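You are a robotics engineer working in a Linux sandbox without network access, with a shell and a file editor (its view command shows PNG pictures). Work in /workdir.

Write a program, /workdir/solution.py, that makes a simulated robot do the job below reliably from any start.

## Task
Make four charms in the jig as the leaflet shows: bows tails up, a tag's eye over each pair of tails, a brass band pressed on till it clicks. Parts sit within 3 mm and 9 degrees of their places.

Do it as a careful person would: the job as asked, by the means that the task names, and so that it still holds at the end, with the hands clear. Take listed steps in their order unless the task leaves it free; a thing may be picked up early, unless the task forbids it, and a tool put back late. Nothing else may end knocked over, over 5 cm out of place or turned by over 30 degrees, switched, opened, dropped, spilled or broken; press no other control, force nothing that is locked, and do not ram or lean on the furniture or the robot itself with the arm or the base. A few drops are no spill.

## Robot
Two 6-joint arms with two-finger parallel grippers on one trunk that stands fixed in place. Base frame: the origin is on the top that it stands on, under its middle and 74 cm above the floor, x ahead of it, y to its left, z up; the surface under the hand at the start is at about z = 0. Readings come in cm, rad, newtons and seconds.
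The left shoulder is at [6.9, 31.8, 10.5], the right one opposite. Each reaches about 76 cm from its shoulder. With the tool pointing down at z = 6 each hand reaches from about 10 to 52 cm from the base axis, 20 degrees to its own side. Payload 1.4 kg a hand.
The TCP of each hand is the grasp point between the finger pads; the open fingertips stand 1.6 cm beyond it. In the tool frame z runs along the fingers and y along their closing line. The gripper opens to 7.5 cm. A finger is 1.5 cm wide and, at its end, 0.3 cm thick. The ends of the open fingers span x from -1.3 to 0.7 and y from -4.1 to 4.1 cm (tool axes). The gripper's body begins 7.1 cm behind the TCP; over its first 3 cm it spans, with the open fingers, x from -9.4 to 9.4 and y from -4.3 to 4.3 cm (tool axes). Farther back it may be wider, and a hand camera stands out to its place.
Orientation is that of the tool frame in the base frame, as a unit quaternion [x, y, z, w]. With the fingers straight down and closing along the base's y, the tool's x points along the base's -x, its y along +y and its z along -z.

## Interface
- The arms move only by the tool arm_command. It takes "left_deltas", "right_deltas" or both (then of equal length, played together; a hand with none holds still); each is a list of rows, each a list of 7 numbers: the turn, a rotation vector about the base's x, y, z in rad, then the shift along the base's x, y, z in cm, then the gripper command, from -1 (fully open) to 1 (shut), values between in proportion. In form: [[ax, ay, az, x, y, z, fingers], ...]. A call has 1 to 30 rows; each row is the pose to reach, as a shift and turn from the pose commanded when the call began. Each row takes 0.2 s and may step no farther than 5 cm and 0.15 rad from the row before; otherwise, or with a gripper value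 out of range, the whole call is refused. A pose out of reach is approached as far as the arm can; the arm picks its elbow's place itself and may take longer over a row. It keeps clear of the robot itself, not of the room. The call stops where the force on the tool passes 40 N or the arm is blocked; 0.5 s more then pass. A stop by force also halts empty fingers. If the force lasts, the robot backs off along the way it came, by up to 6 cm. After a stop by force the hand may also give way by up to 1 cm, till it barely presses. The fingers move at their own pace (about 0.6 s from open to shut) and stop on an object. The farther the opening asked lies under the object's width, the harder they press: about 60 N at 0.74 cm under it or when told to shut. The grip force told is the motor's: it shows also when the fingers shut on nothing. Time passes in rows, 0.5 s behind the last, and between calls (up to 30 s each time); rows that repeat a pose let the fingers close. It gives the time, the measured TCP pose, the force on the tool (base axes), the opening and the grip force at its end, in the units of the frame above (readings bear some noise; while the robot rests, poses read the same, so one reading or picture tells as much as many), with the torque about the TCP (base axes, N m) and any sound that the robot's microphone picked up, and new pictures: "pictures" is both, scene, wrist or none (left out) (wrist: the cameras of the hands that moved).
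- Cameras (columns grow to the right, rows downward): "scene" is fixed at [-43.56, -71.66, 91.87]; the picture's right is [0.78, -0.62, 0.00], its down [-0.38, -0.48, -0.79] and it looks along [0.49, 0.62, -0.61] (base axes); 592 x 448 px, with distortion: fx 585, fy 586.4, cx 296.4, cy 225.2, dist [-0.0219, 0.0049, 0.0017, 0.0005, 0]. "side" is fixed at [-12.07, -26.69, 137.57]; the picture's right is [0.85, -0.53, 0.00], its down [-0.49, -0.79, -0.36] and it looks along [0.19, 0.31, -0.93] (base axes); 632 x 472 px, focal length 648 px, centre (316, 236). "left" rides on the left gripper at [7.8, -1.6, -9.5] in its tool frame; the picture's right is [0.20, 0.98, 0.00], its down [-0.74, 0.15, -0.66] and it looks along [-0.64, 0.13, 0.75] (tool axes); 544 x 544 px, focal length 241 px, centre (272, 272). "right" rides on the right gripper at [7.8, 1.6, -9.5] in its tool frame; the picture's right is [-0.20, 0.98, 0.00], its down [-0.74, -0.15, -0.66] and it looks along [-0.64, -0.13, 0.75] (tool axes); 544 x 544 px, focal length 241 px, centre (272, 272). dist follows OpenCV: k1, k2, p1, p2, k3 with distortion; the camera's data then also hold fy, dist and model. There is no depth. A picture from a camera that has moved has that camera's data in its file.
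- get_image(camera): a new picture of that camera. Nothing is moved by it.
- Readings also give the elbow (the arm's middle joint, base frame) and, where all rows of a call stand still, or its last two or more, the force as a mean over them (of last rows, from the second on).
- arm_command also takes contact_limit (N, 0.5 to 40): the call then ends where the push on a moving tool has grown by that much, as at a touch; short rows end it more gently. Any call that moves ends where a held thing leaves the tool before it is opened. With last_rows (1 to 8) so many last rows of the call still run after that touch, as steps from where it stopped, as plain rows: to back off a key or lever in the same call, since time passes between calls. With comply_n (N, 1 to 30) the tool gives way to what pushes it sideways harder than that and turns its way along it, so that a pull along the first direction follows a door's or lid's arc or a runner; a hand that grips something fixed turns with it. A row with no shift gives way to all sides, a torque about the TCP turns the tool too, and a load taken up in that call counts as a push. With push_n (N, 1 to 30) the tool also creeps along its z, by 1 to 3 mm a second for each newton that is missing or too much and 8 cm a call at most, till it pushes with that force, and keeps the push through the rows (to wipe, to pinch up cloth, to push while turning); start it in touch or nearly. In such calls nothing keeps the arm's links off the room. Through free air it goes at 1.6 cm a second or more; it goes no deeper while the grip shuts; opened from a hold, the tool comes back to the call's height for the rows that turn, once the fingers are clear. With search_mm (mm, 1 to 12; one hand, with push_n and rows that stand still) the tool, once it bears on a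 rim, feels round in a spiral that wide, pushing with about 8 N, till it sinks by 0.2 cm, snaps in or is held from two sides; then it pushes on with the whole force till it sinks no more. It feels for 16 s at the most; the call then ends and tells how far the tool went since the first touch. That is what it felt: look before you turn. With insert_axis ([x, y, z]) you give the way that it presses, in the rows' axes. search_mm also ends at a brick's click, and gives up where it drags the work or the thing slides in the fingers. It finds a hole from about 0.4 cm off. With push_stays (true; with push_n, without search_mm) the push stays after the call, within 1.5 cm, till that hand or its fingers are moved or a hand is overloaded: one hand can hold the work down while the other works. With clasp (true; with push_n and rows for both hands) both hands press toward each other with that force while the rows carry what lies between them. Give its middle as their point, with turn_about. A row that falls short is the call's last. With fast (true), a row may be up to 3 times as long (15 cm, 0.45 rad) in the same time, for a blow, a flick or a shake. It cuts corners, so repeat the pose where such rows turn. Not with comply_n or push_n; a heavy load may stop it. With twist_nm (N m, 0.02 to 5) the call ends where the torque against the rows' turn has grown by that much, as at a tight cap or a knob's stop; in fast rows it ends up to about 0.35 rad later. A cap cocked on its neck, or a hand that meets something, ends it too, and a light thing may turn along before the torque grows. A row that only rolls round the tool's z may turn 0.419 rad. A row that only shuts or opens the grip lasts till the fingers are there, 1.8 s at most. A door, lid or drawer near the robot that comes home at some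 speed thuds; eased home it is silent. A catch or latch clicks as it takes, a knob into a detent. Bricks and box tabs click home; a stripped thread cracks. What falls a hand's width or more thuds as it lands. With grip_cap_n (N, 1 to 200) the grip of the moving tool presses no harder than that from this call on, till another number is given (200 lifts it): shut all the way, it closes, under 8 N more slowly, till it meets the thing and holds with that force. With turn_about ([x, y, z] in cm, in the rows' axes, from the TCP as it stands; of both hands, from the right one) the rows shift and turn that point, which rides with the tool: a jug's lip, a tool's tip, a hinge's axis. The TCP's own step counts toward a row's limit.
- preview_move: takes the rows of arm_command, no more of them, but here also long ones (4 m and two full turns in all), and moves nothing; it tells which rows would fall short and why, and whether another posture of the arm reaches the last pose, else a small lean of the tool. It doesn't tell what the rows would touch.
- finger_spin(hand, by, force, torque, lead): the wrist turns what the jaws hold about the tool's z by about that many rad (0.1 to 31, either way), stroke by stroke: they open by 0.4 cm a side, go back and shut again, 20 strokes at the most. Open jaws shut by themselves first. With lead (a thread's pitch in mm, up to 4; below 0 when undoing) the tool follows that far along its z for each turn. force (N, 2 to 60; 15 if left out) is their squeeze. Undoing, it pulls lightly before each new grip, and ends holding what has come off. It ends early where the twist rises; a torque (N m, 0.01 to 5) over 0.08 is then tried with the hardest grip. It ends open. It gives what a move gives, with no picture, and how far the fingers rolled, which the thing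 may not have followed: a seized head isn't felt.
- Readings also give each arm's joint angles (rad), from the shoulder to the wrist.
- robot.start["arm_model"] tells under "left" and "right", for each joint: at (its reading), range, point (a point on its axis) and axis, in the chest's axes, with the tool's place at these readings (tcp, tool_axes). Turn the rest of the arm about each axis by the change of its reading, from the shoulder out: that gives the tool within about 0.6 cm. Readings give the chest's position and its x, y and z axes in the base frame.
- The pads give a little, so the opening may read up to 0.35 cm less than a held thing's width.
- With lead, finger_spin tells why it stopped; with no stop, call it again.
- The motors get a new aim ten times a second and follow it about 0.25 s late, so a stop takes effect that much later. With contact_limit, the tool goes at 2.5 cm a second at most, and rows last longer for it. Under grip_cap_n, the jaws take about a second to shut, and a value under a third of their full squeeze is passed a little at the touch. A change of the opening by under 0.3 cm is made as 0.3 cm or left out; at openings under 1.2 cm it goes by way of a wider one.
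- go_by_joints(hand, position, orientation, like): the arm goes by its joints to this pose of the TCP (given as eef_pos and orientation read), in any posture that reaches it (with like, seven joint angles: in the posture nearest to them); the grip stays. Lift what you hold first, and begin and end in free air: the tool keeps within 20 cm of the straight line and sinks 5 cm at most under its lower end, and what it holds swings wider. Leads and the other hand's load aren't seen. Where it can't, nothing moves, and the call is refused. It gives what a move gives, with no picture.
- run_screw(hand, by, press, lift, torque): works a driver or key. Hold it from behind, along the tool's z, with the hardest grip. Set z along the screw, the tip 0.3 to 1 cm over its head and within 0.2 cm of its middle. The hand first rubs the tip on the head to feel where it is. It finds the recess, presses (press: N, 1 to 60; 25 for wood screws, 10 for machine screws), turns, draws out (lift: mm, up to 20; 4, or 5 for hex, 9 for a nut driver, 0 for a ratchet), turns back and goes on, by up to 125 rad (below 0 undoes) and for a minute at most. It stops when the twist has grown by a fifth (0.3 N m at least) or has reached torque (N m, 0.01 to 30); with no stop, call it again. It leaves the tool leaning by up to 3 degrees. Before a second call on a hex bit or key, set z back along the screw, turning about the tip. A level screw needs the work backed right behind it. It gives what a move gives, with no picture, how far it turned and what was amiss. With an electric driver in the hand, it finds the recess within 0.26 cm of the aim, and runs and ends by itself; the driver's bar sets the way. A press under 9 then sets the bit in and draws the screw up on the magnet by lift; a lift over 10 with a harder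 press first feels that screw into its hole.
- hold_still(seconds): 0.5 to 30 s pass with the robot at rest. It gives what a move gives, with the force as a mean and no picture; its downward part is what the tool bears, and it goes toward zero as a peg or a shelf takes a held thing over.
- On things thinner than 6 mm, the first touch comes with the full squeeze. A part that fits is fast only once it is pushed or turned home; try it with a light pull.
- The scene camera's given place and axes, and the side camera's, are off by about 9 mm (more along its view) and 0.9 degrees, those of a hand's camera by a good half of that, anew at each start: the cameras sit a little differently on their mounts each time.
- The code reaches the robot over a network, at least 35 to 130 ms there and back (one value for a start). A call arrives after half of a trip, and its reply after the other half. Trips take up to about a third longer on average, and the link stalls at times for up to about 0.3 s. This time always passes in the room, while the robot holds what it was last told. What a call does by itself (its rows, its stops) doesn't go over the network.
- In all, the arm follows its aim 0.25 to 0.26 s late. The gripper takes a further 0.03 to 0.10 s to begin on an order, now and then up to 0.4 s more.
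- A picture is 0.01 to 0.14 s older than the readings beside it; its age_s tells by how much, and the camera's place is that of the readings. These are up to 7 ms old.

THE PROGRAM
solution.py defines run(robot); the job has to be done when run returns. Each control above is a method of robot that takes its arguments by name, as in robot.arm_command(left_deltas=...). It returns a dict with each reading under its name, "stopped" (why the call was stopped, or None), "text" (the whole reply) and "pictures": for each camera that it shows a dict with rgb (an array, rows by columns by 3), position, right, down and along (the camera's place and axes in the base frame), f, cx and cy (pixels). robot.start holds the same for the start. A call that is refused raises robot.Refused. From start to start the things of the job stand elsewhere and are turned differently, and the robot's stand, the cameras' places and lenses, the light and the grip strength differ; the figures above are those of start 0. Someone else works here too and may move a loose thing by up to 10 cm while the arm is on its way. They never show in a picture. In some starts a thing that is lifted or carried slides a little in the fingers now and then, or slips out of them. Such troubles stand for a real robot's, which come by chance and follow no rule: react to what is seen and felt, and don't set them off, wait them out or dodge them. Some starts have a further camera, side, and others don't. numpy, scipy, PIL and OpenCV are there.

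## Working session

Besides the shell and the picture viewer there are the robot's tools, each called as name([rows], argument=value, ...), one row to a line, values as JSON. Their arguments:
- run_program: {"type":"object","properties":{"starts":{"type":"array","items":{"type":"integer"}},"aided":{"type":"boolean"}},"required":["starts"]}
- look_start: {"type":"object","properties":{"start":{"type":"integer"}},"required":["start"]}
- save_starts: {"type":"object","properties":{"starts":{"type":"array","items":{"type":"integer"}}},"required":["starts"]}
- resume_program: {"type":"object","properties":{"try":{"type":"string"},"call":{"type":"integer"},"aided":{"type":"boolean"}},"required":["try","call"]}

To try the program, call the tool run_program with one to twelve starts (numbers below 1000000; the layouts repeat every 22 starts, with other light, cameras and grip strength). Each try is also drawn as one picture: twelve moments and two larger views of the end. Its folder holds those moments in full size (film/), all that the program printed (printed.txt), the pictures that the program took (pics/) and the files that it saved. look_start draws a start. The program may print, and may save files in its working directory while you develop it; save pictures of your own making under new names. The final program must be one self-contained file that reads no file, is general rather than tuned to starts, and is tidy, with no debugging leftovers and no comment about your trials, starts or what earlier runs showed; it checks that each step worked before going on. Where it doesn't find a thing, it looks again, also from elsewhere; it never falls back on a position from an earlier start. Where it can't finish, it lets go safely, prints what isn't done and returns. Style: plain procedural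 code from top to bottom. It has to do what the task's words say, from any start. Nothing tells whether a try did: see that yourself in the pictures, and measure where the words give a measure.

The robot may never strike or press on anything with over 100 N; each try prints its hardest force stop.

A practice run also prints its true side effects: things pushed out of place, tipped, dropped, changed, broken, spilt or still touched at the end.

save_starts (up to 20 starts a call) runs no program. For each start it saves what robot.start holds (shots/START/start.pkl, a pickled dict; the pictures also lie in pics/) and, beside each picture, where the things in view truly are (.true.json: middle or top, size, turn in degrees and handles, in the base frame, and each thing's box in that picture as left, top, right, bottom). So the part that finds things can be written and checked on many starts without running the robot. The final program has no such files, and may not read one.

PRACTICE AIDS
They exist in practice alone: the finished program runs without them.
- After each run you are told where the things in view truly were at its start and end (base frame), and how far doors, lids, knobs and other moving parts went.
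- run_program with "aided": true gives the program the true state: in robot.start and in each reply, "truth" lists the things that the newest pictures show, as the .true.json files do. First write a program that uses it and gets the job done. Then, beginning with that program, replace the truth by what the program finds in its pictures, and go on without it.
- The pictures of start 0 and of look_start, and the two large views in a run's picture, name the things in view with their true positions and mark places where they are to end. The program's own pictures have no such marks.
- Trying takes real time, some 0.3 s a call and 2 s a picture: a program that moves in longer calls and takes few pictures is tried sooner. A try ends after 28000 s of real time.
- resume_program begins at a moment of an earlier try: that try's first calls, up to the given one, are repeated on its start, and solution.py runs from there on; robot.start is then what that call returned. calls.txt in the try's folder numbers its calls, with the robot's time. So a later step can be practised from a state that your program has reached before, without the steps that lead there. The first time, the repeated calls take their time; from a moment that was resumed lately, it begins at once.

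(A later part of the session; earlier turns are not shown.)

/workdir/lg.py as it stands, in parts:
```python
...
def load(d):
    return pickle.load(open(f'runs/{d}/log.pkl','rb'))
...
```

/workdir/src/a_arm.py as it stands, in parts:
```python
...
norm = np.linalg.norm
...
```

run_program(starts=[146,147,148,149,150,151,152,153,154,155,156,157])

```text
start 146: the program ran to its end; ended at 408 s after 267 calls; force stops 0; side effects: none; picture: runs/032_start146/film.png
truly, at the start (base frame, cm): stiff-tailed bow middle [11.4, 51.9, 2.8], turned -108.0 degrees; blank tag middle [14.2, -5.1, 2.0], turned -20.0 degrees; stiff-tailed bow middle [9.2, 45.0, 2.8], turned -108.0 degrees; blank tag middle [12.7, -9.2, 2.0], turned -20.0 degrees; stiff-tailed bow middle [17.5, 49.9, 2.8], turned -108.0 degrees; blank tag middle [11.2, -13.4, 2.0], turned -20.0 degrees; stiff-tailed bow middle [15.3, 43.1, 2.8], turned -108.0 degrees; blank tag middle [9.7, -17.5, 2.0], turned -20.0 degrees; brass crimp band middle [9.2, 17.9, 0.5], turned -40.0 degrees; brass crimp band middle [32.6, 16.9, 0.5], turned -68.0 degrees; leaflet middle [49.0, 20.7, 13.3], turned -96.0 degrees; box of crimp bands middle [58.6, -24.0, 4.0], turned -96.0 degrees; tag rest middle [14.8, -12.3, 0.9], turned -110.0 degrees; bow holder middle [13.4, 47.5, 0.8], turned -108.0 degrees; red cord cone middle [58.6, 62.0, 8.4], turned -90.0 degrees
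truly, at the end (base frame, cm): stiff-tailed bow middle [21.9, 10.2, 2.8], turned 90.0 degrees; blank tag middle [20.0, 29.9, 2.8], turned 0.0 degrees; stiff-tailed bow middle [21.9, 16.7, 2.8], turned 90.0 degrees; blank tag middle [20.0, 23.3, 2.8], turned 1.0 degrees; stiff-tailed bow middle [21.9, 23.3, 2.8], turned -90.0 degrees; blank tag middle [20.0, 16.7, 2.8], turned 0.0 degrees; stiff-tailed bow middle [21.9, 29.9, 2.8], turned -90.0 degrees; blank tag middle [20.0, 10.1, 2.8], turned 0.0 degrees; brass crimp band middle [21.9, 23.3, 3.5], turned -9.0 degrees; brass crimp band middle [21.9, 16.7, 3.5], turned 42.0 degrees; brass crimp band middle [21.9, 29.9, 3.5], turned -8.0 degrees; bow holder middle [13.4, 47.5, 0.8], turned -108.0 degrees; dish middle [22.1, -81.0, 1.3], turned 0.0 degrees; tag rest middle [14.8, -12.3, 0.9], turned -110.0 degrees

start 147: the program ran to its end; ended at 379 s after 266 calls; force stops 0; side effects: none; picture: runs/032_start147/film.png
truly, at the start (base frame, cm): stiff-tailed bow middle [11.8, 19.1, 2.8], turned -127.0 degrees; blank tag middle [22.2, -27.4, 2.0], turned -1.0 degrees; stiff-tailed bow middle [7.4, 13.4, 2.8], turned -127.0 degrees; blank tag middle [22.1, -31.8, 2.0], turned -1.0 degrees; stiff-tailed bow middle [16.9, 15.2, 2.8], turned -127.0 degrees; blank tag middle [22.0, -36.2, 2.0], turned -1.0 degrees; stiff-tailed bow middle [12.5, 9.5, 2.8], turned -127.0 degrees; blank tag middle [21.9, -40.6, 2.0], turned -1.0 degrees; brass crimp band middle [32.7, -14.3, 0.5], turned 95.0 degrees; brass crimp band middle [40.7, -39.1, 0.5], turned 13.0 degrees; brass crimp band middle [38.4, -26.0, 0.5], turned -61.0 degrees; brass crimp band middle [34.5, 2.0, 0.5], turned -2.0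 degrees; tag rest middle [25.1, -34.1, 0.9], turned -91.0 degrees; red cord cone middle [63.6, 37.0, 8.4], turned -90.0 degrees; leaflet middle [58.1, -8.5, 13.3], turned -91.0 degrees; box of crimp bands middle [63.6, -49.0, 4.0], turned -96.0 degrees
truly, at the end (base frame, cm): stiff-tailed bow middle [26.9, -14.8, 2.8], turned 90.0 degrees; blank tag middle [25.0, -1.7, 2.8], turned 0.0 degrees; stiff-tailed bow middle [26.9, -8.3, 2.8], turned -89.0 degrees; blank tag middle [25.0, -14.8, 2.8], turned 0.0 degrees; stiff-tailed bow middle [26.9, 5.0, 2.8], turned -90.0 degrees; blank tag middle [25.0, -8.2, 2.8], turned 0.0 degrees; stiff-tailed bow middle [26.9, -1.7, 2.8], turned -90.0 degrees; blank tag middle [25.1, 4.9, 2.8], turned 0.0 degrees; brass crimp band middle [26.9, -8.3, 3.5], turned 82.0 degrees; brass crimp band middle [26.9, -1.7, 3.5], turned 42.0 degrees; brass crimp band middle [26.9, 5.0, 3.5], turned -78.0 degrees; brass crimp band middle [26.9, -14.8, 3.5], turned 12.0 degrees; tag rest middle [25.1, -34.1, 0.9], turned -91.0 degrees; bow holder middle [12.2, 14.2, 0.8], turned -128.0 degrees; red cord cone middle [63.6, 37.0, 8.4], turned -90.0 degrees

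start 148: the program ran to its end; ended at 405 s after 282 calls; force stops 0; side effects: none; picture: runs/032_start148/film.png
truly, at the start (base frame, cm): stiff-tailed bow middle [12.4, 19.6, 2.8], turned -127.0 degrees; blank tag middle [19.1, -39.7, 2.0], turned -7.0 degrees; stiff-tailed bow middle [8.1, 13.8, 2.8], turned -127.0 degrees; blank tag middle [18.6, -44.1, 2.0], turned -7.0 degrees; stiff-tailed bow middle [17.5, 15.7, 2.8], turned -127.0 degrees; blank tag middle [18.0, -48.4, 2.0], turned -7.0 degrees; stiff-tailed bow middle [13.2, 10.0, 2.8], turned -127.0 degrees; blank tag middle [17.5, -52.8, 2.0], turned -7.0 degrees; brass crimp band middle [33.8, -42.8, 0.5], turned 34.0 degrees; brass crimp band middle [34.6, -50.5, 0.5], turned -27.0 degrees; brass crimp band middle [34.7, -23.3, 0.5], turned 178.0 degrees; leaflet middle [52.2, -26.8, 13.3], turned -99.0 degrees; red cord cone middle [63.6, 27.0, 8.4], turned -90.0 degrees; tag rest middle [21.3, -46.6, 0.9], turned -97.0 degrees; bow holder middle [12.8, 14.8, 0.8], turned -127.0 degrees; box of crimp bands middle [63.6, -59.0, 4.0], turned -96.0 degrees
truly, at the end (base frame, cm): stiff-tailed bow middle [26.9, -24.9, 2.8], turned 90.0 degrees; blank tag middle [25.1, -18.3, 2.8], turned 0.0 degrees; stiff-tailed bow middle [26.9, -18.3, 2.8], turned -90.0 degrees; blank tag middle [25.0, -5.1, 2.8], turned 0.0 degrees; stiff-tailed bow middle [26.9, -5.1, 2.8], turned -90.0 degrees; blank tag middle [25.0, -11.7, 2.8], turned 0.0 degrees; stiff-tailed bow middle [26.9, -11.6, 2.8], turned -90.0 degrees; blank tag middle [25.0, -24.9, 2.8], turned 0.0 degrees; brass crimp band middle [26.9, -11.6, 3.5], turned -162.0 degrees; brass crimp band middle [26.9, -24.9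, 3.5], turned 80.0 degrees; brass crimp band middle [26.9, -18.3, 3.5], turned 21.0 degrees; brass crimp band middle [26.9, -5.1, 3.5], turned 177.0 degrees; tag rest middle [21.3, -46.6, 0.9], turned -97.0 degrees; bow holder middle [12.8, 14.7, 0.8], turned -127.0 degrees; red cord cone middle [63.6, 27.0, 8.4], turned -90.0 degrees

start 149: the program ran to its end; ended at 498 s after 310 calls; force stops 0; side effects: none; picture: runs/032_start149/film.png
truly, at the start (base frame, cm): stiff-tailed bow middle [15.8, 50.7, 2.8], turned -121.0 degrees; blank tag middle [23.6, -6.9, 2.0], turned 0.0 degrees; stiff-tailed bow middle [12.1, 44.6, 2.8], turned -121.0 degrees; blank tag middle [23.6, -11.3, 2.0], turned 0.0 degrees; stiff-tailed bow middle [21.3, 47.5, 2.8], turned -121.0 degrees; blank tag middle [23.6, -15.7, 2.0], turned 0.0 degrees; stiff-tailed bow middle [17.6, 41.3, 2.8], turned -121.0 degrees; blank tag middle [23.6, -20.1, 2.0], turned 0.0 degrees; brass crimp band middle [28.7, -0.7, 0.5], turned -35.0 degrees; brass crimp band middle [13.6, -21.0, 0.5], turned -34.0 degrees; brass crimp band middle [32.4, -8.4, 1.3], turned -92.0 degrees; brass crimp band middle [16.8, -11.1, 0.5], turned -162.0 degrees; bow holder middle [16.7, 46.0, 0.8], turned -121.0 degrees; tag rest middle [26.6, -13.5, 0.9], turned -90.0 degrees; box of crimp bands middle [63.6, -29.0, 4.0], turned -96.0 degrees; leaflet middle [49.6, 12.7, 13.3], turned -80.0 degrees
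truly, at the end (base frame, cm): stiff-tailed bow middle [26.9, 5.2, 2.8], turned 90.0 degrees; blank tag middle [25.0, 24.9, 2.8], turned 2.0 degrees; stiff-tailed bow middle [26.9, 18.3, 2.8], turned 90.0 degrees; blank tag middle [25.0, 18.3, 2.8], turned 2.0 degrees; stiff-tailed bow middle [26.9, 11.7, 2.8], turned -90.0 degrees; blank tag middle [25.0, 5.2, 2.8], turned 0.0 degrees; stiff-tailed bow middle [26.9, 25.0, 2.8], turned -90.0 degrees; blank tag middle [25.0, 11.7, 2.8], turned 0.0 degrees; brass crimp band middle [26.9, 25.0, 3.5], turned 86.0 degrees; brass crimp band middle [26.9, 5.2, 3.5], turned -56.0 degrees; brass crimp band middle [26.9, 11.7, 3.5], turned -152.0 degrees; brass crimp band middle [26.9, 18.3, 3.5], turned -57.0 degrees; bow holder middle [16.6, 46.0, 0.8], turned -121.0 degrees; tag rest middle [26.6, -13.5, 0.9], turned -90.0 degrees; dish middle [27.1, -86.0, 1.3], turned 0.0 degrees

start 150: the program ran to its end; ended at 446 s after 286 calls; force stops 0; side effects: none; picture: runs/032_start150/film.png
truly, at the start (base frame, cm): stiff-tailed bow middle [19.8, 36.3, 2.8], turned -107.0 degrees; blank tag middle [34.2, -18.1, 2.0], turned -16.0 degrees; stiff-tailed bow middle [17.7, 29.4, 2.8], turned -107.0 degrees; blank tag middle [33.0, -22.3, 2.0], turned -16.0 degrees; stiff-tailed bow middle [25.9, 34.4, 2.8], turned -107.0 degrees; blank tag middle [31.8, -26.5, 2.0], turned -16.0 degrees; stiff-tailed bow middle [23.8, 27.5, 2.8], turned -107.0 degrees; blank tag middle [30.6, -30.8, 2.0], turned -16.0 degrees; brass crimp band middle [30.0, -12.4, 0.5], turned 81.0 degrees; brass crimp band middle [25.9, -9.2, 1.3], turned 10.0 degrees; brass crimp band middle [16.2, 11.2, 0.5], turned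 9.0 degrees; brass crimp band middle [17.6, -21.2, 0.5], turned 174.0 degrees; tag rest middle [35.3, -25.2, 0.9], turned -106.0 degrees; leaflet middle [49.9, 12.3, 13.3], turned -107.0 degrees; bow holder middle [21.8, 31.9, 0.8], turned -107.0 degrees; box of crimp bands middle [63.6, -39.0, 4.0], turned -96.0 degrees
truly, at the end (base frame, cm): stiff-tailed bow middle [26.9, 1.7, 2.8], turned -90.0 degrees; blank tag middle [25.0, -4.9, 2.8], turned 0.0 degrees; stiff-tailed bow middle [26.9, -5.0, 2.8], turned -90.0 degrees; blank tag middle [25.0, 1.6, 2.8], turned 0.0 degrees; stiff-tailed bow middle [26.9, 14.9, 2.8], turned -89.0 degrees; blank tag middle [25.0, 8.4, 2.8], turned 0.0 degrees; stiff-tailed bow middle [26.9, 8.4, 2.8], turned -90.0 degrees; blank tag middle [25.1, 14.9, 2.8], turned 0.0 degrees; brass crimp band middle [26.9, 8.4, 3.5], turned -18.0 degrees; brass crimp band middle [26.9, 14.9, 3.5], turned -84.0 degrees; brass crimp band middle [26.9, -5.0, 3.5], turned 69.0 degrees; brass crimp band middle [26.9, 1.7, 3.5], turned -170.0 degrees; bow holder middle [21.8, 31.9, 0.8], turned -107.0 degrees; tag rest middle [35.3, -25.2, 0.9], turned -106.0 degrees

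start 151: the program ran to its end; ended at 455 s after 312 calls; force stops 0; side effects: none; picture: runs/032_start151/film.png
truly, at the start (base frame, cm): stiff-tailed bow middle [17.8, 44.1, 2.8], turned -80.0 degrees; blank tag middle [28.6, -10.3, 2.0], turned 6.0 degrees; stiff-tailed bow middle [19.1, 37.0, 2.8], turned -80.0 degrees; blank tag middle [29.1, -14.7, 2.0], turned 6.0 degrees; stiff-tailed bow middle [24.1, 45.2, 2.8], turned -80.0 degrees; blank tag middle [29.6, -19.1, 2.0], turned 6.0 degrees; stiff-tailed bow middle [25.4, 38.1, 2.8], turned -80.0 degrees; blank tag middle [30.0, -23.5, 2.0], turned 6.0 degrees; brass crimp band middle [8.6, -11.1, 0.5], turned 46.0 degrees; brass crimp band middle [25.3, 11.0, 1.3], turned -69.0 degrees; brass crimp band middle [32.7, -4.5, 0.5], turned -102.0 degrees; brass crimp band middle [24.2, 7.8, 1.3], turned 162.0 degrees; leaflet middle [49.4, 26.8, 13.3], turned -86.0 degrees; tag rest middle [32.3, -16.6, 0.9], turned -84.0 degrees; box of crimp bands middle [63.6, -29.0, 4.0], turned -96.0 degrees; bow holder middle [21.6, 41.1, 0.8], turned -80.0 degrees
truly, at the end (base frame, cm): stiff-tailed bow middle [26.9, 11.6, 2.8], turned -90.0 degrees; blank tag middle [25.0, 24.9, 2.8], turned 0.0 degrees; stiff-tailed bow middle [26.9, 5.1, 2.8], turned -90.0 degrees; blank tag middle [25.0, 18.3, 2.8], turned 1.0 degrees; stiff-tailed bow middle [26.9, 18.3, 2.8], turned -90.0 degrees; blank tag middle [25.1, 5.1, 2.8], turned -1.0 degrees; stiff-tailed bow middle [26.9, 24.9, 2.8], turned -90.0 degrees; blank tag middle [25.0, 11.7, 2.8], turned 0.0 degrees; brass crimp band middle [26.9, 11.6, 3.5], turned 50.0 degrees; brass crimp band middle [26.9, 5.1, 3.5], turned -68.0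 degrees; brass crimp band middle [26.9, 18.3, 3.5], turned -12.0 degrees; brass crimp band middle [26.9, 24.9, 3.5], turned 144.0 degrees; bow holder middle [21.6, 41.0, 0.8], turned -80.0 degrees; tag rest middle [32.3, -16.6, 0.9], turned -84.0 degrees; leaflet middle [49.4, 26.8, 13.3], turned -86.0 degrees; dish middle [27.1, -86.0, 1.3], turned 0.0 degrees

start 152: the program ran to its end; ended at 397 s after 275 calls; force stops 0; side effects: none; picture: runs/032_start152/film.png
truly, at the start (base frame, cm): stiff-tailed bow middle [14.0, 46.1, 2.8], turned -56.0 degrees; blank tag middle [19.5, -5.7, 2.0], turned -13.0 degrees; stiff-tailed bow middle [18.0, 40.1, 2.8], turned -56.0 degrees; blank tag middle [18.5, -10.0, 2.0], turned -13.0 degrees; stiff-tailed bow middle [19.3, 49.7, 2.8], turned -56.0 degrees; blank tag middle [17.5, -14.2, 2.0], turned -13.0 degrees; stiff-tailed bow middle [23.3, 43.7, 2.8], turned -56.0 degrees; blank tag middle [16.5, -18.5, 2.0], turned -13.0 degrees; brass crimp band middle [40.6, 8.1, 0.5], turned 35.0 degrees; brass crimp band middle [35.2, -13.7, 0.5], turned -104.0 degrees; brass crimp band middle [30.7, -32.7, 0.5], turned -2.0 degrees; brass crimp band middle [12.5, 15.9, 0.5], turned -166.0 degrees; box of crimp bands middle [63.6, -29.0, 4.0], turned -96.0 degrees; tag rest middle [20.9, -12.8, 0.9], turned -103.0 degrees; bow holder middle [18.6, 44.9, 0.8], turned -56.0 degrees; leaflet middle [54.4, 5.2, 13.3], turned -91.0 degrees
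truly, at the end (base frame, cm): stiff-tailed bow middle [26.9, 11.8, 2.8], turned -90.0 degrees; blank tag middle [25.0, 24.9, 2.8], turned 0.0 degrees; stiff-tailed bow middle [26.9, 5.1, 2.8], turned -90.0 degrees; blank tag middle [25.1, 18.2, 2.8], turned 1.0 degrees; stiff-tailed bow middle [26.9, 18.3, 2.8], turned -90.0 degrees; blank tag middle [25.0, 11.7, 2.8], turned 0.0 degrees; stiff-tailed bow middle [26.9, 24.9, 2.8], turned -90.0 degrees; blank tag middle [25.0, 5.2, 2.8], turned 0.0 degrees; brass crimp band middle [26.9, 24.9, 3.5], turned 96.0 degrees; brass crimp band middle [26.9, 18.3, 3.5], turned -58.0 degrees; brass crimp band middle [26.9, 11.8, 3.5], turned -50.0 degrees; brass crimp band middle [26.9, 5.1, 3.5], turned -152.0 degrees; bow holder middle [18.6, 44.9, 0.8], turned -56.0 degrees; tag rest middle [20.9, -12.8, 0.9], turned -103.0 degrees; dish middle [27.1, -86.0, 1.3], turned 0.0 degrees

start 153: the program ran to its end; ended at 466 s after 310 calls; force stops 0; side effects: none; picture: runs/032_start153/film.png
truly, at the start (base frame, cm): stiff-tailed bow middle [12.5, 48.0, 2.8], turned -66.0 degrees; blank tag middle [26.7, -10.5, 2.0], turned 13.0 degrees; stiff-tailed bow middle [15.4, 41.5, 2.8], turned -66.0 degrees; blank tag middle [27.7, -14.8, 2.0], turned 13.0 degrees; stiff-tailed bow middle [18.3, 50.6, 2.8], turned -66.0 degrees; blank tag middle [28.7, -19.1, 2.0], turned 13.0 degrees; stiff-tailed bow middle [21.3, 44.1, 2.8], turned -66.0 degrees; blank tag middle [29.8, -23.4, 2.0], turned 13.0 degrees; brass crimp band middle [13.9, 11.1, 0.5], turned -69.0 degrees; brass crimp band middle [15.6, -24.7, 0.5], turned 139.0 degrees; leaflet middle [46.4, 22.6, 13.3], turned -89.0 degrees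; tag rest middle [31.1, -16.2, 0.9], turned -77.0 degrees; bow holder middle [16.9, 46.0, 0.8], turned -66.0 degrees; box of crimp bands middle [63.6, -29.0, 4.0], turned -96.0 degrees; red cord cone middle [63.6, 57.0, 8.4], turned -90.0 degrees
truly, at the end (base frame, cm): stiff-tailed bow middle [26.9, 11.8, 2.8], turned -90.0 degrees; blank tag middle [25.0, 24.9, 2.8], turned 0.0 degrees; stiff-tailed bow middle [26.9, 5.0, 2.8], turned -90.0 degrees; blank tag middle [25.1, 18.3, 2.8], turned -1.0 degrees; stiff-tailed bow middle [26.9, 18.2, 2.8], turned -90.0 degrees; blank tag middle [25.1, 5.1, 2.8], turned -1.0 degrees; stiff-tailed bow middle [26.9, 24.8, 2.8], turned -90.0 degrees; blank tag middle [25.0, 11.7, 2.8], turned 1.0 degrees; brass crimp band middle [26.9, 24.8, 3.5], turned 36.0 degrees; brass crimp band middle [26.9, 5.0, 3.5], turned 165.0 degrees; brass crimp band middle [26.9, 18.2, 3.5], turned -8.0 degrees; brass crimp band middle [26.9, 11.8, 3.5], turned 112.0 degrees; bow holder middle [16.9, 46.0, 0.8], turned -66.0 degrees; tag rest middle [31.1, -16.2, 0.9], turned -77.0 degrees; leaflet middle [46.4, 22.6, 13.3], turned -89.0 degrees; tape measure middle [13.6, -87.2, 0.9], turned -90.0 degrees

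start 154: the program ran to its end; ended at 402 s after 278 calls; force stops 0; side effects: none; picture: runs/032_start154/film.png
truly, at the start (base frame, cm): stiff-tailed bow middle [15.5, 41.3, 2.8], turned -50.0 degrees; blank tag middle [17.6, -4.5, 2.0], turned -32.0 degrees; stiff-tailed bow middle [20.0, 35.8, 2.8], turned -50.0 degrees; blank tag middle [15.3, -8.3, 2.0], turned -32.0 degrees; stiff-tailed bow middle [20.4, 45.4, 2.8], turned -50.0 degrees; blank tag middle [12.9, -12.0, 2.0], turned -32.0 degrees; stiff-tailed bow middle [25.0, 39.9, 2.8], turned -50.0 degrees; blank tag middle [10.6, -15.7, 2.0], turned -32.0 degrees; brass crimp band middle [33.8, -7.3, 0.5], turned 39.0 degrees; brass crimp band middle [26.2, -7.4, 1.3], turned -97.0 degrees; brass crimp band middle [39.4, 14.2, 0.5], turned 19.0 degrees; brass crimp band middle [37.3, 3.7, 0.5], turned 178.0 degrees; bow holder middle [20.2, 40.6, 0.8], turned -50.0 degrees; box of crimp bands middle [63.6, -29.0, 4.0], turned -96.0 degrees; tag rest middle [16.7, -11.7, 0.9], turned -122.0 degrees
truly, at the end (base frame, cm): stiff-tailed bow middle [26.9, 5.2, 2.8], turned -90.0 degrees; blank tag middle [25.0, 25.0, 2.8], turned 1.0 degrees; stiff-tailed bow middle [26.9, 11.7, 2.8], turned -90.0 degrees; blank tag middle [25.0, 18.3, 2.8], turned 0.0 degrees; stiff-tailed bow middle [26.9, 25.0, 2.8], turned -90.0 degrees; blank tag middle [25.1, 11.7, 2.8], turned 1.0 degrees; stiff-tailed bow middle [26.9, 18.3, 2.8], turned -90.0 degrees; blank tag middle [25.0, 5.1, 2.8], turned 0.0 degrees; brass crimp band middle [26.9, 11.7, 3.5], turned -25.0 degrees; brass crimp band middle [26.9, 5.2, 3.5], turned -159.0 degrees; brass crimp band middle [26.9, 25.0,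 3.5], turned 49.0 degrees; brass crimp band middle [26.9, 18.3, 3.5], turned -153.0 degrees; bow holder middle [20.2, 40.6, 0.8], turned -50.0 degrees; tag rest middle [16.7, -11.7, 0.9], turned -122.0 degrees; tape measure middle [13.6, -87.2, 0.9], turned -90.0 degrees; dish middle [27.1, -86.0, 1.3], turned 0.0 degrees

start 155: the program ran to its end; ended at 401 s after 276 calls; force stops 0; side effects: none; picture: runs/032_start155/film.png
truly, at the start (base frame, cm): stiff-tailed bow middle [13.5, 44.7, 2.8], turned -74.0 degrees; blank tag middle [19.8, -11.0, 2.0], turned 17.0 degrees; stiff-tailed bow middle [15.4, 37.8, 2.8], turned -74.0 degrees; blank tag middle [21.1, -15.2, 2.0], turned 17.0 degrees; stiff-tailed bow middle [19.6, 46.5, 2.8], turned -74.0 degrees; blank tag middle [22.5, -19.4, 2.0], turned 17.0 degrees; stiff-tailed bow middle [21.6, 39.5, 2.8], turned -74.0 degrees; blank tag middle [23.8, -23.6, 2.0], turned 17.0 degrees; brass crimp band middle [39.2, -9.4, 0.5], turned -51.0 degrees; brass crimp band middle [34.7, 10.6, 0.5], turned 48.0 degrees; brass crimp band middle [33.3, 15.7, 0.5], turned -9.0 degrees; leaflet middle [52.3, 21.0, 13.3], turned -84.0 degrees; tag rest middle [24.7, -16.4, 0.9], turned -73.0 degrees; box of crimp bands middle [63.6, -29.0, 4.0], turned -96.0 degrees; bow holder middle [17.5, 42.1, 0.8], turned -74.0 degrees; red cord cone middle [63.6, 57.0, 8.4], turned -90.0 degrees
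truly, at the end (base frame, cm): stiff-tailed bow middle [26.9, 11.8, 2.8], turned -90.0 degrees; blank tag middle [25.0, 24.9, 2.8], turned 0.0 degrees; stiff-tailed bow middle [26.9, 5.0, 2.8], turned -90.0 degrees; blank tag middle [25.0, 18.3, 2.8], turned -2.0 degrees; stiff-tailed bow middle [26.9, 18.3, 2.8], turned -90.0 degrees; blank tag middle [25.0, 11.8, 2.8], turned 0.0 degrees; stiff-tailed bow middle [26.9, 24.9, 2.8], turned -90.0 degrees; blank tag middle [25.0, 5.0, 2.8], turned 0.0 degrees; brass crimp band middle [26.9, 5.0, 3.5], turned -51.0 degrees; brass crimp band middle [26.9, 11.8, 3.5], turned -111.0 degrees; brass crimp band middle [26.9, 18.3, 3.5], turned 54.0 degrees; brass crimp band middle [26.9, 24.9, 3.5], turned 6.0 degrees; bow holder middle [17.5, 42.0, 0.8], turned -74.0 degrees; tag rest middle [24.7, -16.4, 0.9], turned -73.0 degrees; tape measure middle [13.6, -87.2, 0.9], turned -90.0 degrees; dish middle [27.1, -86.0, 1.3], turned 0.0 degrees

start 156: the program ran to its end; ended at 398 s after 282 calls; force stops 0; side effects: none; picture: runs/032_start156/film.png
truly, at the start (base frame, cm): stiff-tailed bow middle [29.5, 57.1, 2.8], turned -78.0 degrees; blank tag middle [30.2, 10.1, 2.0], turned 2.0 degrees; stiff-tailed bow middle [31.0, 50.0, 2.8], turned -78.0 degrees; blank tag middle [30.4, 5.7, 2.0], turned 2.0 degrees; stiff-tailed bow middle [35.7, 58.4, 2.8], turned -78.0 degrees; blank tag middle [30.6, 1.3, 2.0], turned 2.0 degrees; stiff-tailed bow middle [37.2, 51.4, 2.8], turned -78.0 degrees; blank tag middle [30.7, -3.1, 2.0], turned 2.0 degrees; brass crimp band middle [27.6, 38.3, 0.5], turned 91.0 degrees; brass crimp band middle [30.0, 24.7, 0.5], turned 18.0 degrees; leaflet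 middle [52.2, 30.2, 13.3], turned -90.0 degrees; box of crimp bands middle [58.6, -19.0, 4.0], turned -96.0 degrees; bow holder middle [33.3, 54.2, 0.8], turned -78.0 degrees; tag rest middle [33.5, 3.6, 0.9], turned -88.0 degrees; red cord cone middle [58.6, 67.0, 8.4], turned -90.0 degrees
truly, at the end (base frame, cm): stiff-tailed bow middle [21.9, 28.3, 2.8], turned -90.0 degrees; blank tag middle [20.0, 34.9, 2.8], turned 0.0 degrees; stiff-tailed bow middle [21.9, 34.9, 2.8], turned -90.0 degrees; blank tag middle [20.1, 28.3, 2.8], turned 2.0 degrees; stiff-tailed bow middle [21.9, 15.1, 2.8], turned -90.0 degrees; blank tag middle [20.1, 21.7, 2.8], turned 0.0 degrees; stiff-tailed bow middle [21.9, 21.7, 2.8], turned -90.0 degrees; blank tag middle [20.1, 15.1, 2.8], turned 1.0 degrees; brass crimp band middle [21.9, 15.1, 3.5], turned 116.0 degrees; brass crimp band middle [21.9, 21.7, 3.5], turned 56.0 degrees; brass crimp band middle [21.9, 28.3, 3.5], turned -85.0 degrees; brass crimp band middle [21.9, 34.9, 3.5], turned 46.0 degrees; bow holder middle [33.3, 54.2, 0.8], turned -78.0 degrees; dish middle [22.1, -76.0, 1.3], turned 0.0 degrees; tape measure middle [8.6, -77.2, 0.9], turned -90.0 degrees; leaflet middle [52.2, 30.2, 13.3], turned -90.0 degrees

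start 157: the program ran to its end; ended at 484 s after 318 calls; force stops 0; side effects: none; picture: runs/032_start157/film.png
truly, at the start (base frame, cm): stiff-tailed bow middle [13.7, 6.8, 2.8], turned -122.0 degrees; blank tag middle [17.1, -37.3, 2.0], turned 0.0 degrees; stiff-tailed bow middle [9.8, 0.7, 2.8], turned -122.0 degrees; blank tag middle [17.2, -41.7, 2.0], turned 0.0 degrees; stiff-tailed bow middle [19.1, 3.4, 2.8], turned -122.0 degrees; blank tag middle [17.2, -46.1, 2.0], turned 0.0 degrees; stiff-tailed bow middle [15.2, -2.7, 2.8], turned -122.0 degrees; blank tag middle [17.2, -50.5, 2.0], turned 0.0 degrees; brass crimp band middle [33.5, -54.0, 0.5], turned -3.0 degrees; brass crimp band middle [16.1, -12.9, 0.5], turned -177.0 degrees; brass crimp band middle [33.7, -43.6, 0.5], turned -175.0 degrees; brass crimp band middle [32.4, -22.6, 0.5], turned 178.0 degrees; tag rest middle [20.2, -43.8, 0.9], turned -90.0 degrees; red cord cone middle [63.6, 27.0, 8.4], turned -90.0 degrees; bow holder middle [14.5, 2.0, 0.8], turned -122.0 degrees; leaflet middle [49.7, -9.2, 13.3], turned -102.0 degrees
truly, at the end (base frame, cm): stiff-tailed bow middle [26.9, -5.1, 2.8], turned 90.0 degrees; blank tag middle [25.1, -24.9, 2.8], turned 0.0 degrees; stiff-tailed bow middle [26.9, -25.0, 2.8], turned -90.0 degrees; blank tag middle [25.1, -5.1, 2.8], turned -1.0 degrees; stiff-tailed bow middle [26.9, -18.3, 2.8], turned 90.0 degrees; blank tag middle [25.1, -11.7, 2.8], turned -1.0 degrees; stiff-tailed bow middle [26.9, -11.7, 2.8], turned 90.0 degrees; blank tag middle [25.1, -18.3, 2.8], turned 0.0 degrees; brass crimp band middle [26.9, -11.7, 3.5], turned 56.0 degrees; brass crimp band middle [26.9, -18.3, 3.5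], turned 136.0 degrees; brass crimp band middle [26.9, -25.0, 3.5], turned 172.0 degrees; brass crimp band middle [26.9, -5.1, 3.5], turned 131.0 degrees; tag rest middle [20.2, -43.8, 0.9], turned -90.0 degrees; bow holder middle [14.5, 2.0, 0.8], turned -122.0 degrees; red cord cone middle [63.6, 27.0, 8.4], turned -90.0 degrees
```

```bash
cd /workdir; ls runs/032_start146/pics | tail -8; ls runs/032_start146/pics | wc -l; ls runs/032_start146/film; cat runs/032_start*/printed.txt | head; tail -12 runs/032_start146/calls.txt; cat runs/032_start146/pics/$(ls runs/032_start146/pics | grep json | tail -1) | head -c 800
```

```text
293_right.json
293_right.png
303_right.json
303_right.png
304_right.json
304_right.png
305_right.json
305_right.png
488
00_0s.png
01_34s.png
02_53s.png
03_78s.png
04_103s.png
05_122s.png
06_155s.png
07_187s.png
08_232s.png
09_287s.png
10_340s.png
11_408s.png
256 392.4 s arm_command
257 393.4 s arm_command
258 394.4 s arm_command
259 395.4 s arm_command
260 396.5 s arm_command
261 397.5 s arm_command
262 398.5 s arm_command
263 399.9 s arm_command
264 401.1 s arm_command
265 402.6 s arm_command
266 403.9 s arm_command
267 408.1 s arm_command
{"position": [17.05, 14.36, 20.73], "right": [0.6789, 0.7341, -0.0199], "down": [0.5865, -0.5258, 0.616], "along": [0.4418, -0.4299, -0.7875], "f": 240.7, "cx": 272.0, "cy": 272.0, "age_s": 0.098}
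```

```bash
cd /workdir; cat > ver.py <<'E'
# sheets for unaided runs: v/a.png = last wrist picture; v/b.png = first film frame | last | difference
import sys,glob,cv2,numpy as np
def sheet(ims,out,n):
    while len(ims)%n: ims.append(ims[0]*0)
    cv2.imwrite(out,np.vstack([np.hstack(ims[i:i+n]) for i in range(0,len(ims),n)]))
A=[];B=[]
for d in sorted(glob.glob(f'runs/{sys.argv[1]}_start*')):
    p=sorted(glob.glob(d+'/pics/*_left.png')+glob.glob(d+'/pics/*_right.png'),key=lambda f:int(f.split('/')[-1].split('_')[0]))[-1]
    im=cv2.imread(p)[60:360,22:522]; im=(255*(im/255)**.75).astype(np.uint8)
    cv2.putText(im,d[-3:],(5,22),0,.7,(255,255,255),2); A.append(im)
    f=sorted(glob.glob(d+'/film/*.png')); a,b=cv2.imread(f[0]),cv2.imread(f[-1])
    df=np.clip(cv2.GaussianBlur(cv2.absdiff(a,b),(0,0),1).max(2).astype(int)*5,0,255).astype(np.uint8)
    o=(b*0.8).astype(np.uint8); o[...,2]=np.maximum(o[...,2],df*(df>90)); o[...,0]=np.maximum(o[...,0],df*(df>90))
    o=cv2.resize(o,(480,360),interpolation=cv2.INTER_AREA); cv2.putText(o,d[-3:],(5,22),0,.7,(255,255,255),2); B.append(o)
sheet(A,'v/a.png',3); sheet(B,'v/b.png',3)
E
python3 ver.py 032
```

```text
(no output)
```

View /workdir/v/a.png

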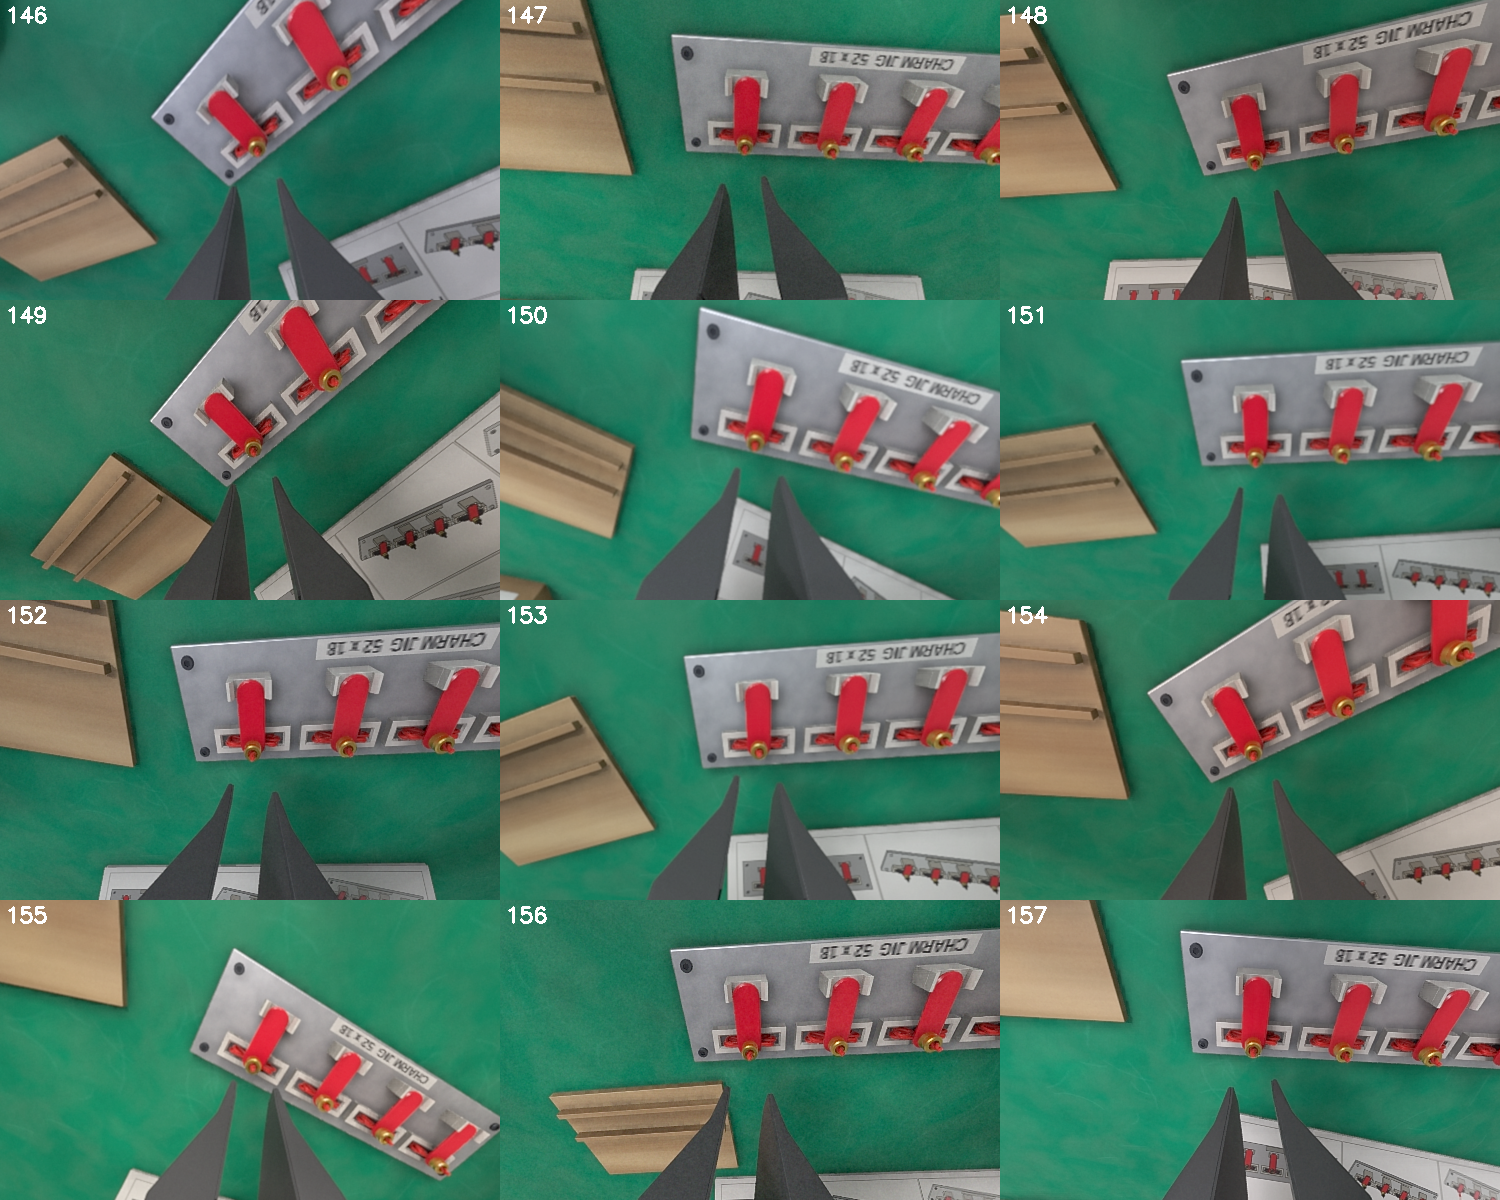

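View /workdir/v/b.png

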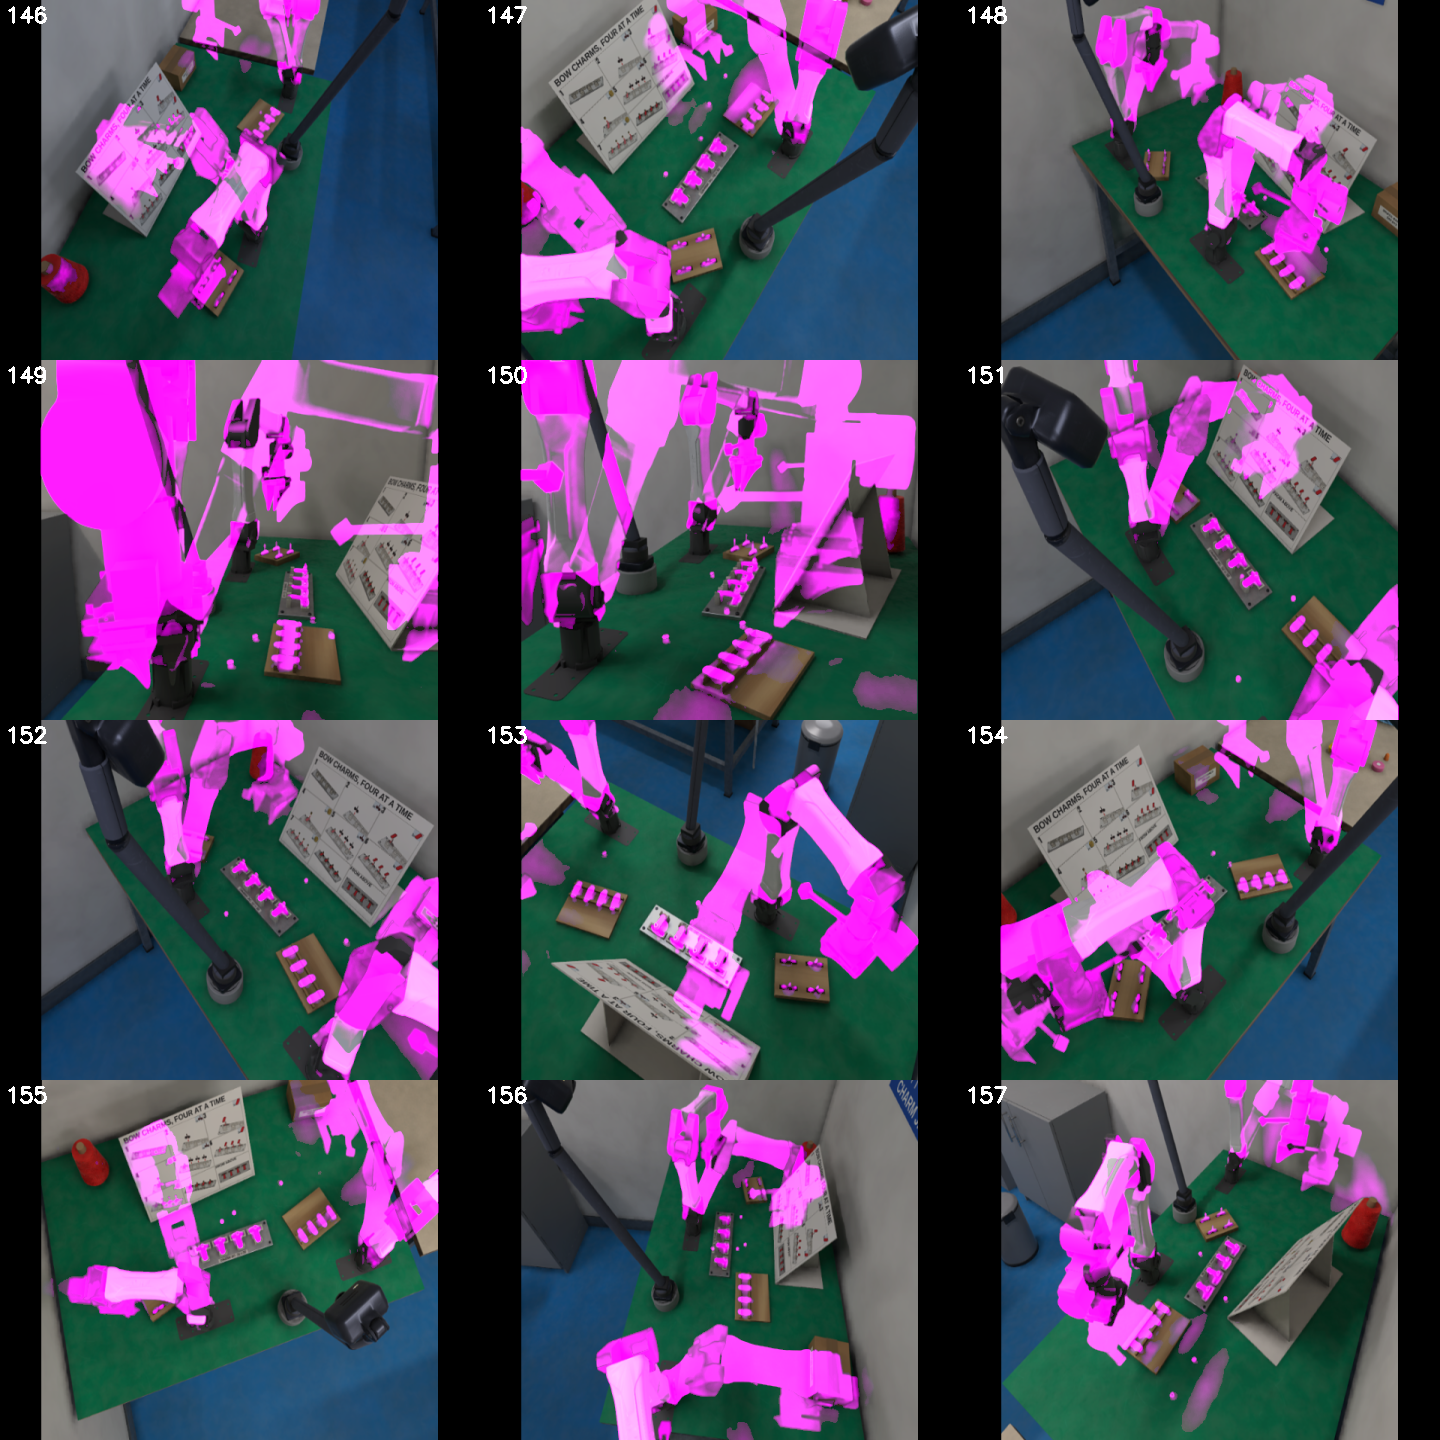

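```bash
cd /workdir; cat > seg.py <<'E'
# per unaided run: the stays of the hand cameras (a stay = pictures in a row within 6 cm horizontally)
import sys,glob,json,numpy as np
for d in sys.argv[1:]:
    fs=sorted(glob.glob(f'runs/{d}/pics/*_left.json')+glob.glob(f'runs/{d}/pics/*_right.json'),key=lambda f:int(f.split('/')[-1].split('_')[0]))
    out=[]
    for f in fs:
        n,h=f.split('/')[-1][:-5].split('_'); j=json.load(open(f)); p=np.array(j['position'])
        if out and out[-1][1]==h and np.linalg.norm((p-out[-1][2])[:2])<3.5: out[-1][3]+=1; out[-1][2]=p
        else: out.append([int(n),h,p,1])
    print(d,sum(o[3]>3 for o in out),' '.join(f"{o[0]}{o[1][0]}x{o[3]}" if o[3]>1 else '.' for o in out))
E
python3 seg.py $(cd runs; ls -d 032_*) | cut -c1-420
```

```text
032_start146 24 . . . . . . . . . . 10rx2 14lx2 16lx8 26lx11 39lx7 48lx11 62lx7 71lx11 92lx9 103lx10 114lx7 122lx10 134lx7 142lx12 156lx8 165lx14 180lx9 190lx13 204lx7 212lx15 228lx8 237lx10 254lx7 262lx10 279rx7 287rx10
032_start147 24 . . . . . . . . . . 10rx2 13lx2 16lx7 25lx11 40rx7 48rx11 61rx7 70rx9 92lx7 100lx9 112rx7 120rx9 130rx8 139rx16 157rx7 165rx14 180rx7 188rx14 203rx7 211rx13 225rx7 233rx9 251rx7 259rx9 276rx8 284rx11
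032_start148 26 . . . . . . . . . . 10rx2 14rx7 23rx6 32lx7 40lx14 59rx7 67rx11 81rx7 90rx11 112rx7 120rx11 133rx7 141rx11 153rx10 165rx10 176rx7 184rx11 196rx7 204rx13 218rx7 225rx11 237rx9 247rx10 266rx9 276rx12 293rx8 302rx11
032_start149 26 . . . . . . . . . . 11rx2 14lx2 17lx17 38lx7 47lx11 60lx8 70lx12 85lx4 90lx7 98lx11 120lx7 128lx11 141lx8 150lx10 161lx8 170lx11 182lx7 190lx11 203rx9 212rx11 224rx8 233rx11 246lx8 255lx10 . 278rx2 280rx2 282rx2 284rx2 288lx2 290lx2 292lx2 294lx2 296lx7 304lx10 321rx8 329rx9
032_start150 25 . . . . . . . . . . 10rx2 14lx2 16lx13 34lx7 43lx12 59rx7 67rx11 82lx7 90lx14 115lx7 123lx9 133lx7 141lx9 151lx7 159lx11 173rx7 180rx11 192rx7 200rx13 214rx7 222rx13 236rx8 245rx9 264rx7 272rx9 291lx7 298lx14
032_start151 28 . . . . . . . . . . 10rx2 13lx2 . 19rx2 22rx2 24rx2 27rx2 31lx2 34lx2 36lx2 39lx2 41lx7 50lx6 57lx10 69lx6 76lx7 85lx10 96lx8 106lx11 118lx7 126lx9 143lx7 151lx9 161lx7 169lx10 180lx7 188lx9 198lx8 206lx11 219rx7 227rx16 244rx7 252rx12 266lx8 274lx9 289lx7 297lx22 326lx7 334lx11
032_start152 24 . . . . . . . . . . 10rx2 13lx9 25lx9 36lx8 46lx13 62lx7 71lx10 88lx7 97lx11 110lx7 118lx11 131lx7 139lx11 151lx7 159lx13 174lx7 182lx14 198rx7 206rx13 222lx10 232lx11 253rx7 261rx9 289lx7 296lx13
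032_start153 26 . . . . . . . . . . 10rx2 14lx2 16lx3 20lx7 29lx8 39lx10 51lx10 63lx7 72lx12 86lx7 95lx10 112lx8 121lx14 137lx8 146lx12 160lx9 170lx14 185lx9 195lx13 210rx9 220rx15 236rx8 245rx11 258lx9 268lx11 288rx7 296rx10 320lx10 331lx11
032_start154 24 . . . . . . . . . . 11rx2 14lx9 26lx9 37lx7 46lx13 61lx9 72lx10 92lx7 101lx10 112lx7 121lx11 133lx7 141lx10 153lx10 164lx11 176lx7 184lx16 202rx7 210rx11 224lx8 232lx11 253lx8 262lx12 285rx7 293rx13
032_start155 24 . . . . . . . . . . 10rx2 13lx2 16lx7 25lx10 37lx7 46lx11 60lx9 71lx10 88lx7 96lx9 107lx7 115lx11 128lx7 136lx10 148lx8 157lx11 170rx7 178rx15 195rx8 203rx11 217lx7 224lx11 245rx8 254rx9 276lx10 287lx9
032_start156 26 . . . . . . . . . . 10rx2 13lx2 16lx9 27lx7 36lx8 46lx10 59lx7 67lx12 82lx7 91lx9 107lx8 116lx11 129lx7 137lx9 147lx11 160lx17 178lx7 186lx13 200lx9 210lx11 222lx9 232lx14 247lx7 255lx11 274lx8 283lx10 300lx7 307lx9
032_start157 29 . . . . . . . . . . 11rx2 14rx7 23rx12 38rx7 46rx11 59rx9 70rx18 103rx9 114rx9 124rx10 136rx9 146rx10 157rx8 166rx12 179rx9 189rx12 202rx7 210rx11 221rx3 225rx9 235rx10 252rx7 260rx12 278rx8 286rx7 294rx3 297rx10 308rx8 316rx3 320rx7 327rx7 335rx7 342rx11
```

```bash
cd /workdir; cat > ps.py <<'E'
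import sys,glob,cv2,numpy as np
d=sys.argv[1]; ks=eval(sys.argv[2]); ims=[]
for k in ks:
    for f in glob.glob(f'runs/{d}/pics/{k:03d}_*.png'):
        im=cv2.imread(f)[40:400,72:472]; im=cv2.resize((255*(im/255)**.75).astype(np.uint8),(360,324),interpolation=cv2.INTER_AREA)
        cv2.putText(im,f.split('/')[-1][:-4],(5,22),0,.6,(255,255,255),2); ims.append(im)
while len(ims)%4: ims.append(ims[0]*0)
cv2.imwrite(sys.argv[3],np.vstack([np.hstack(ims[i:i+4]) for i in range(0,len(ims),4)]))
E
ls runs/032_start149/pics | grep png | awk -F_ '$1>=255 && $1<=305 {printf "%s ",$0}' | sed 's/.png//g'; python3 ps.py 032_start149 "[273,274,275,276,277,278,279,296,300,302,321,325,327]" v/a.png;  python3 ps.py 032_start157 "[221,223,225,294,296,297,316,318,320,326,327,333,335,341]" v/b.png
```

```text
255_left 256_left 257_left 258_left 259_left 260_left 262_left 272_left 273_left 274_left 275_left 278_right 279_right 280_right 281_right 282_right 283_right 284_right 285_right 288_left 289_left 290_left 291_left 292_left 293_left 294_left 295_left 296_left 298_left 299_left 300_left 301_left 302_left 303_left 304_left 305_left 
```

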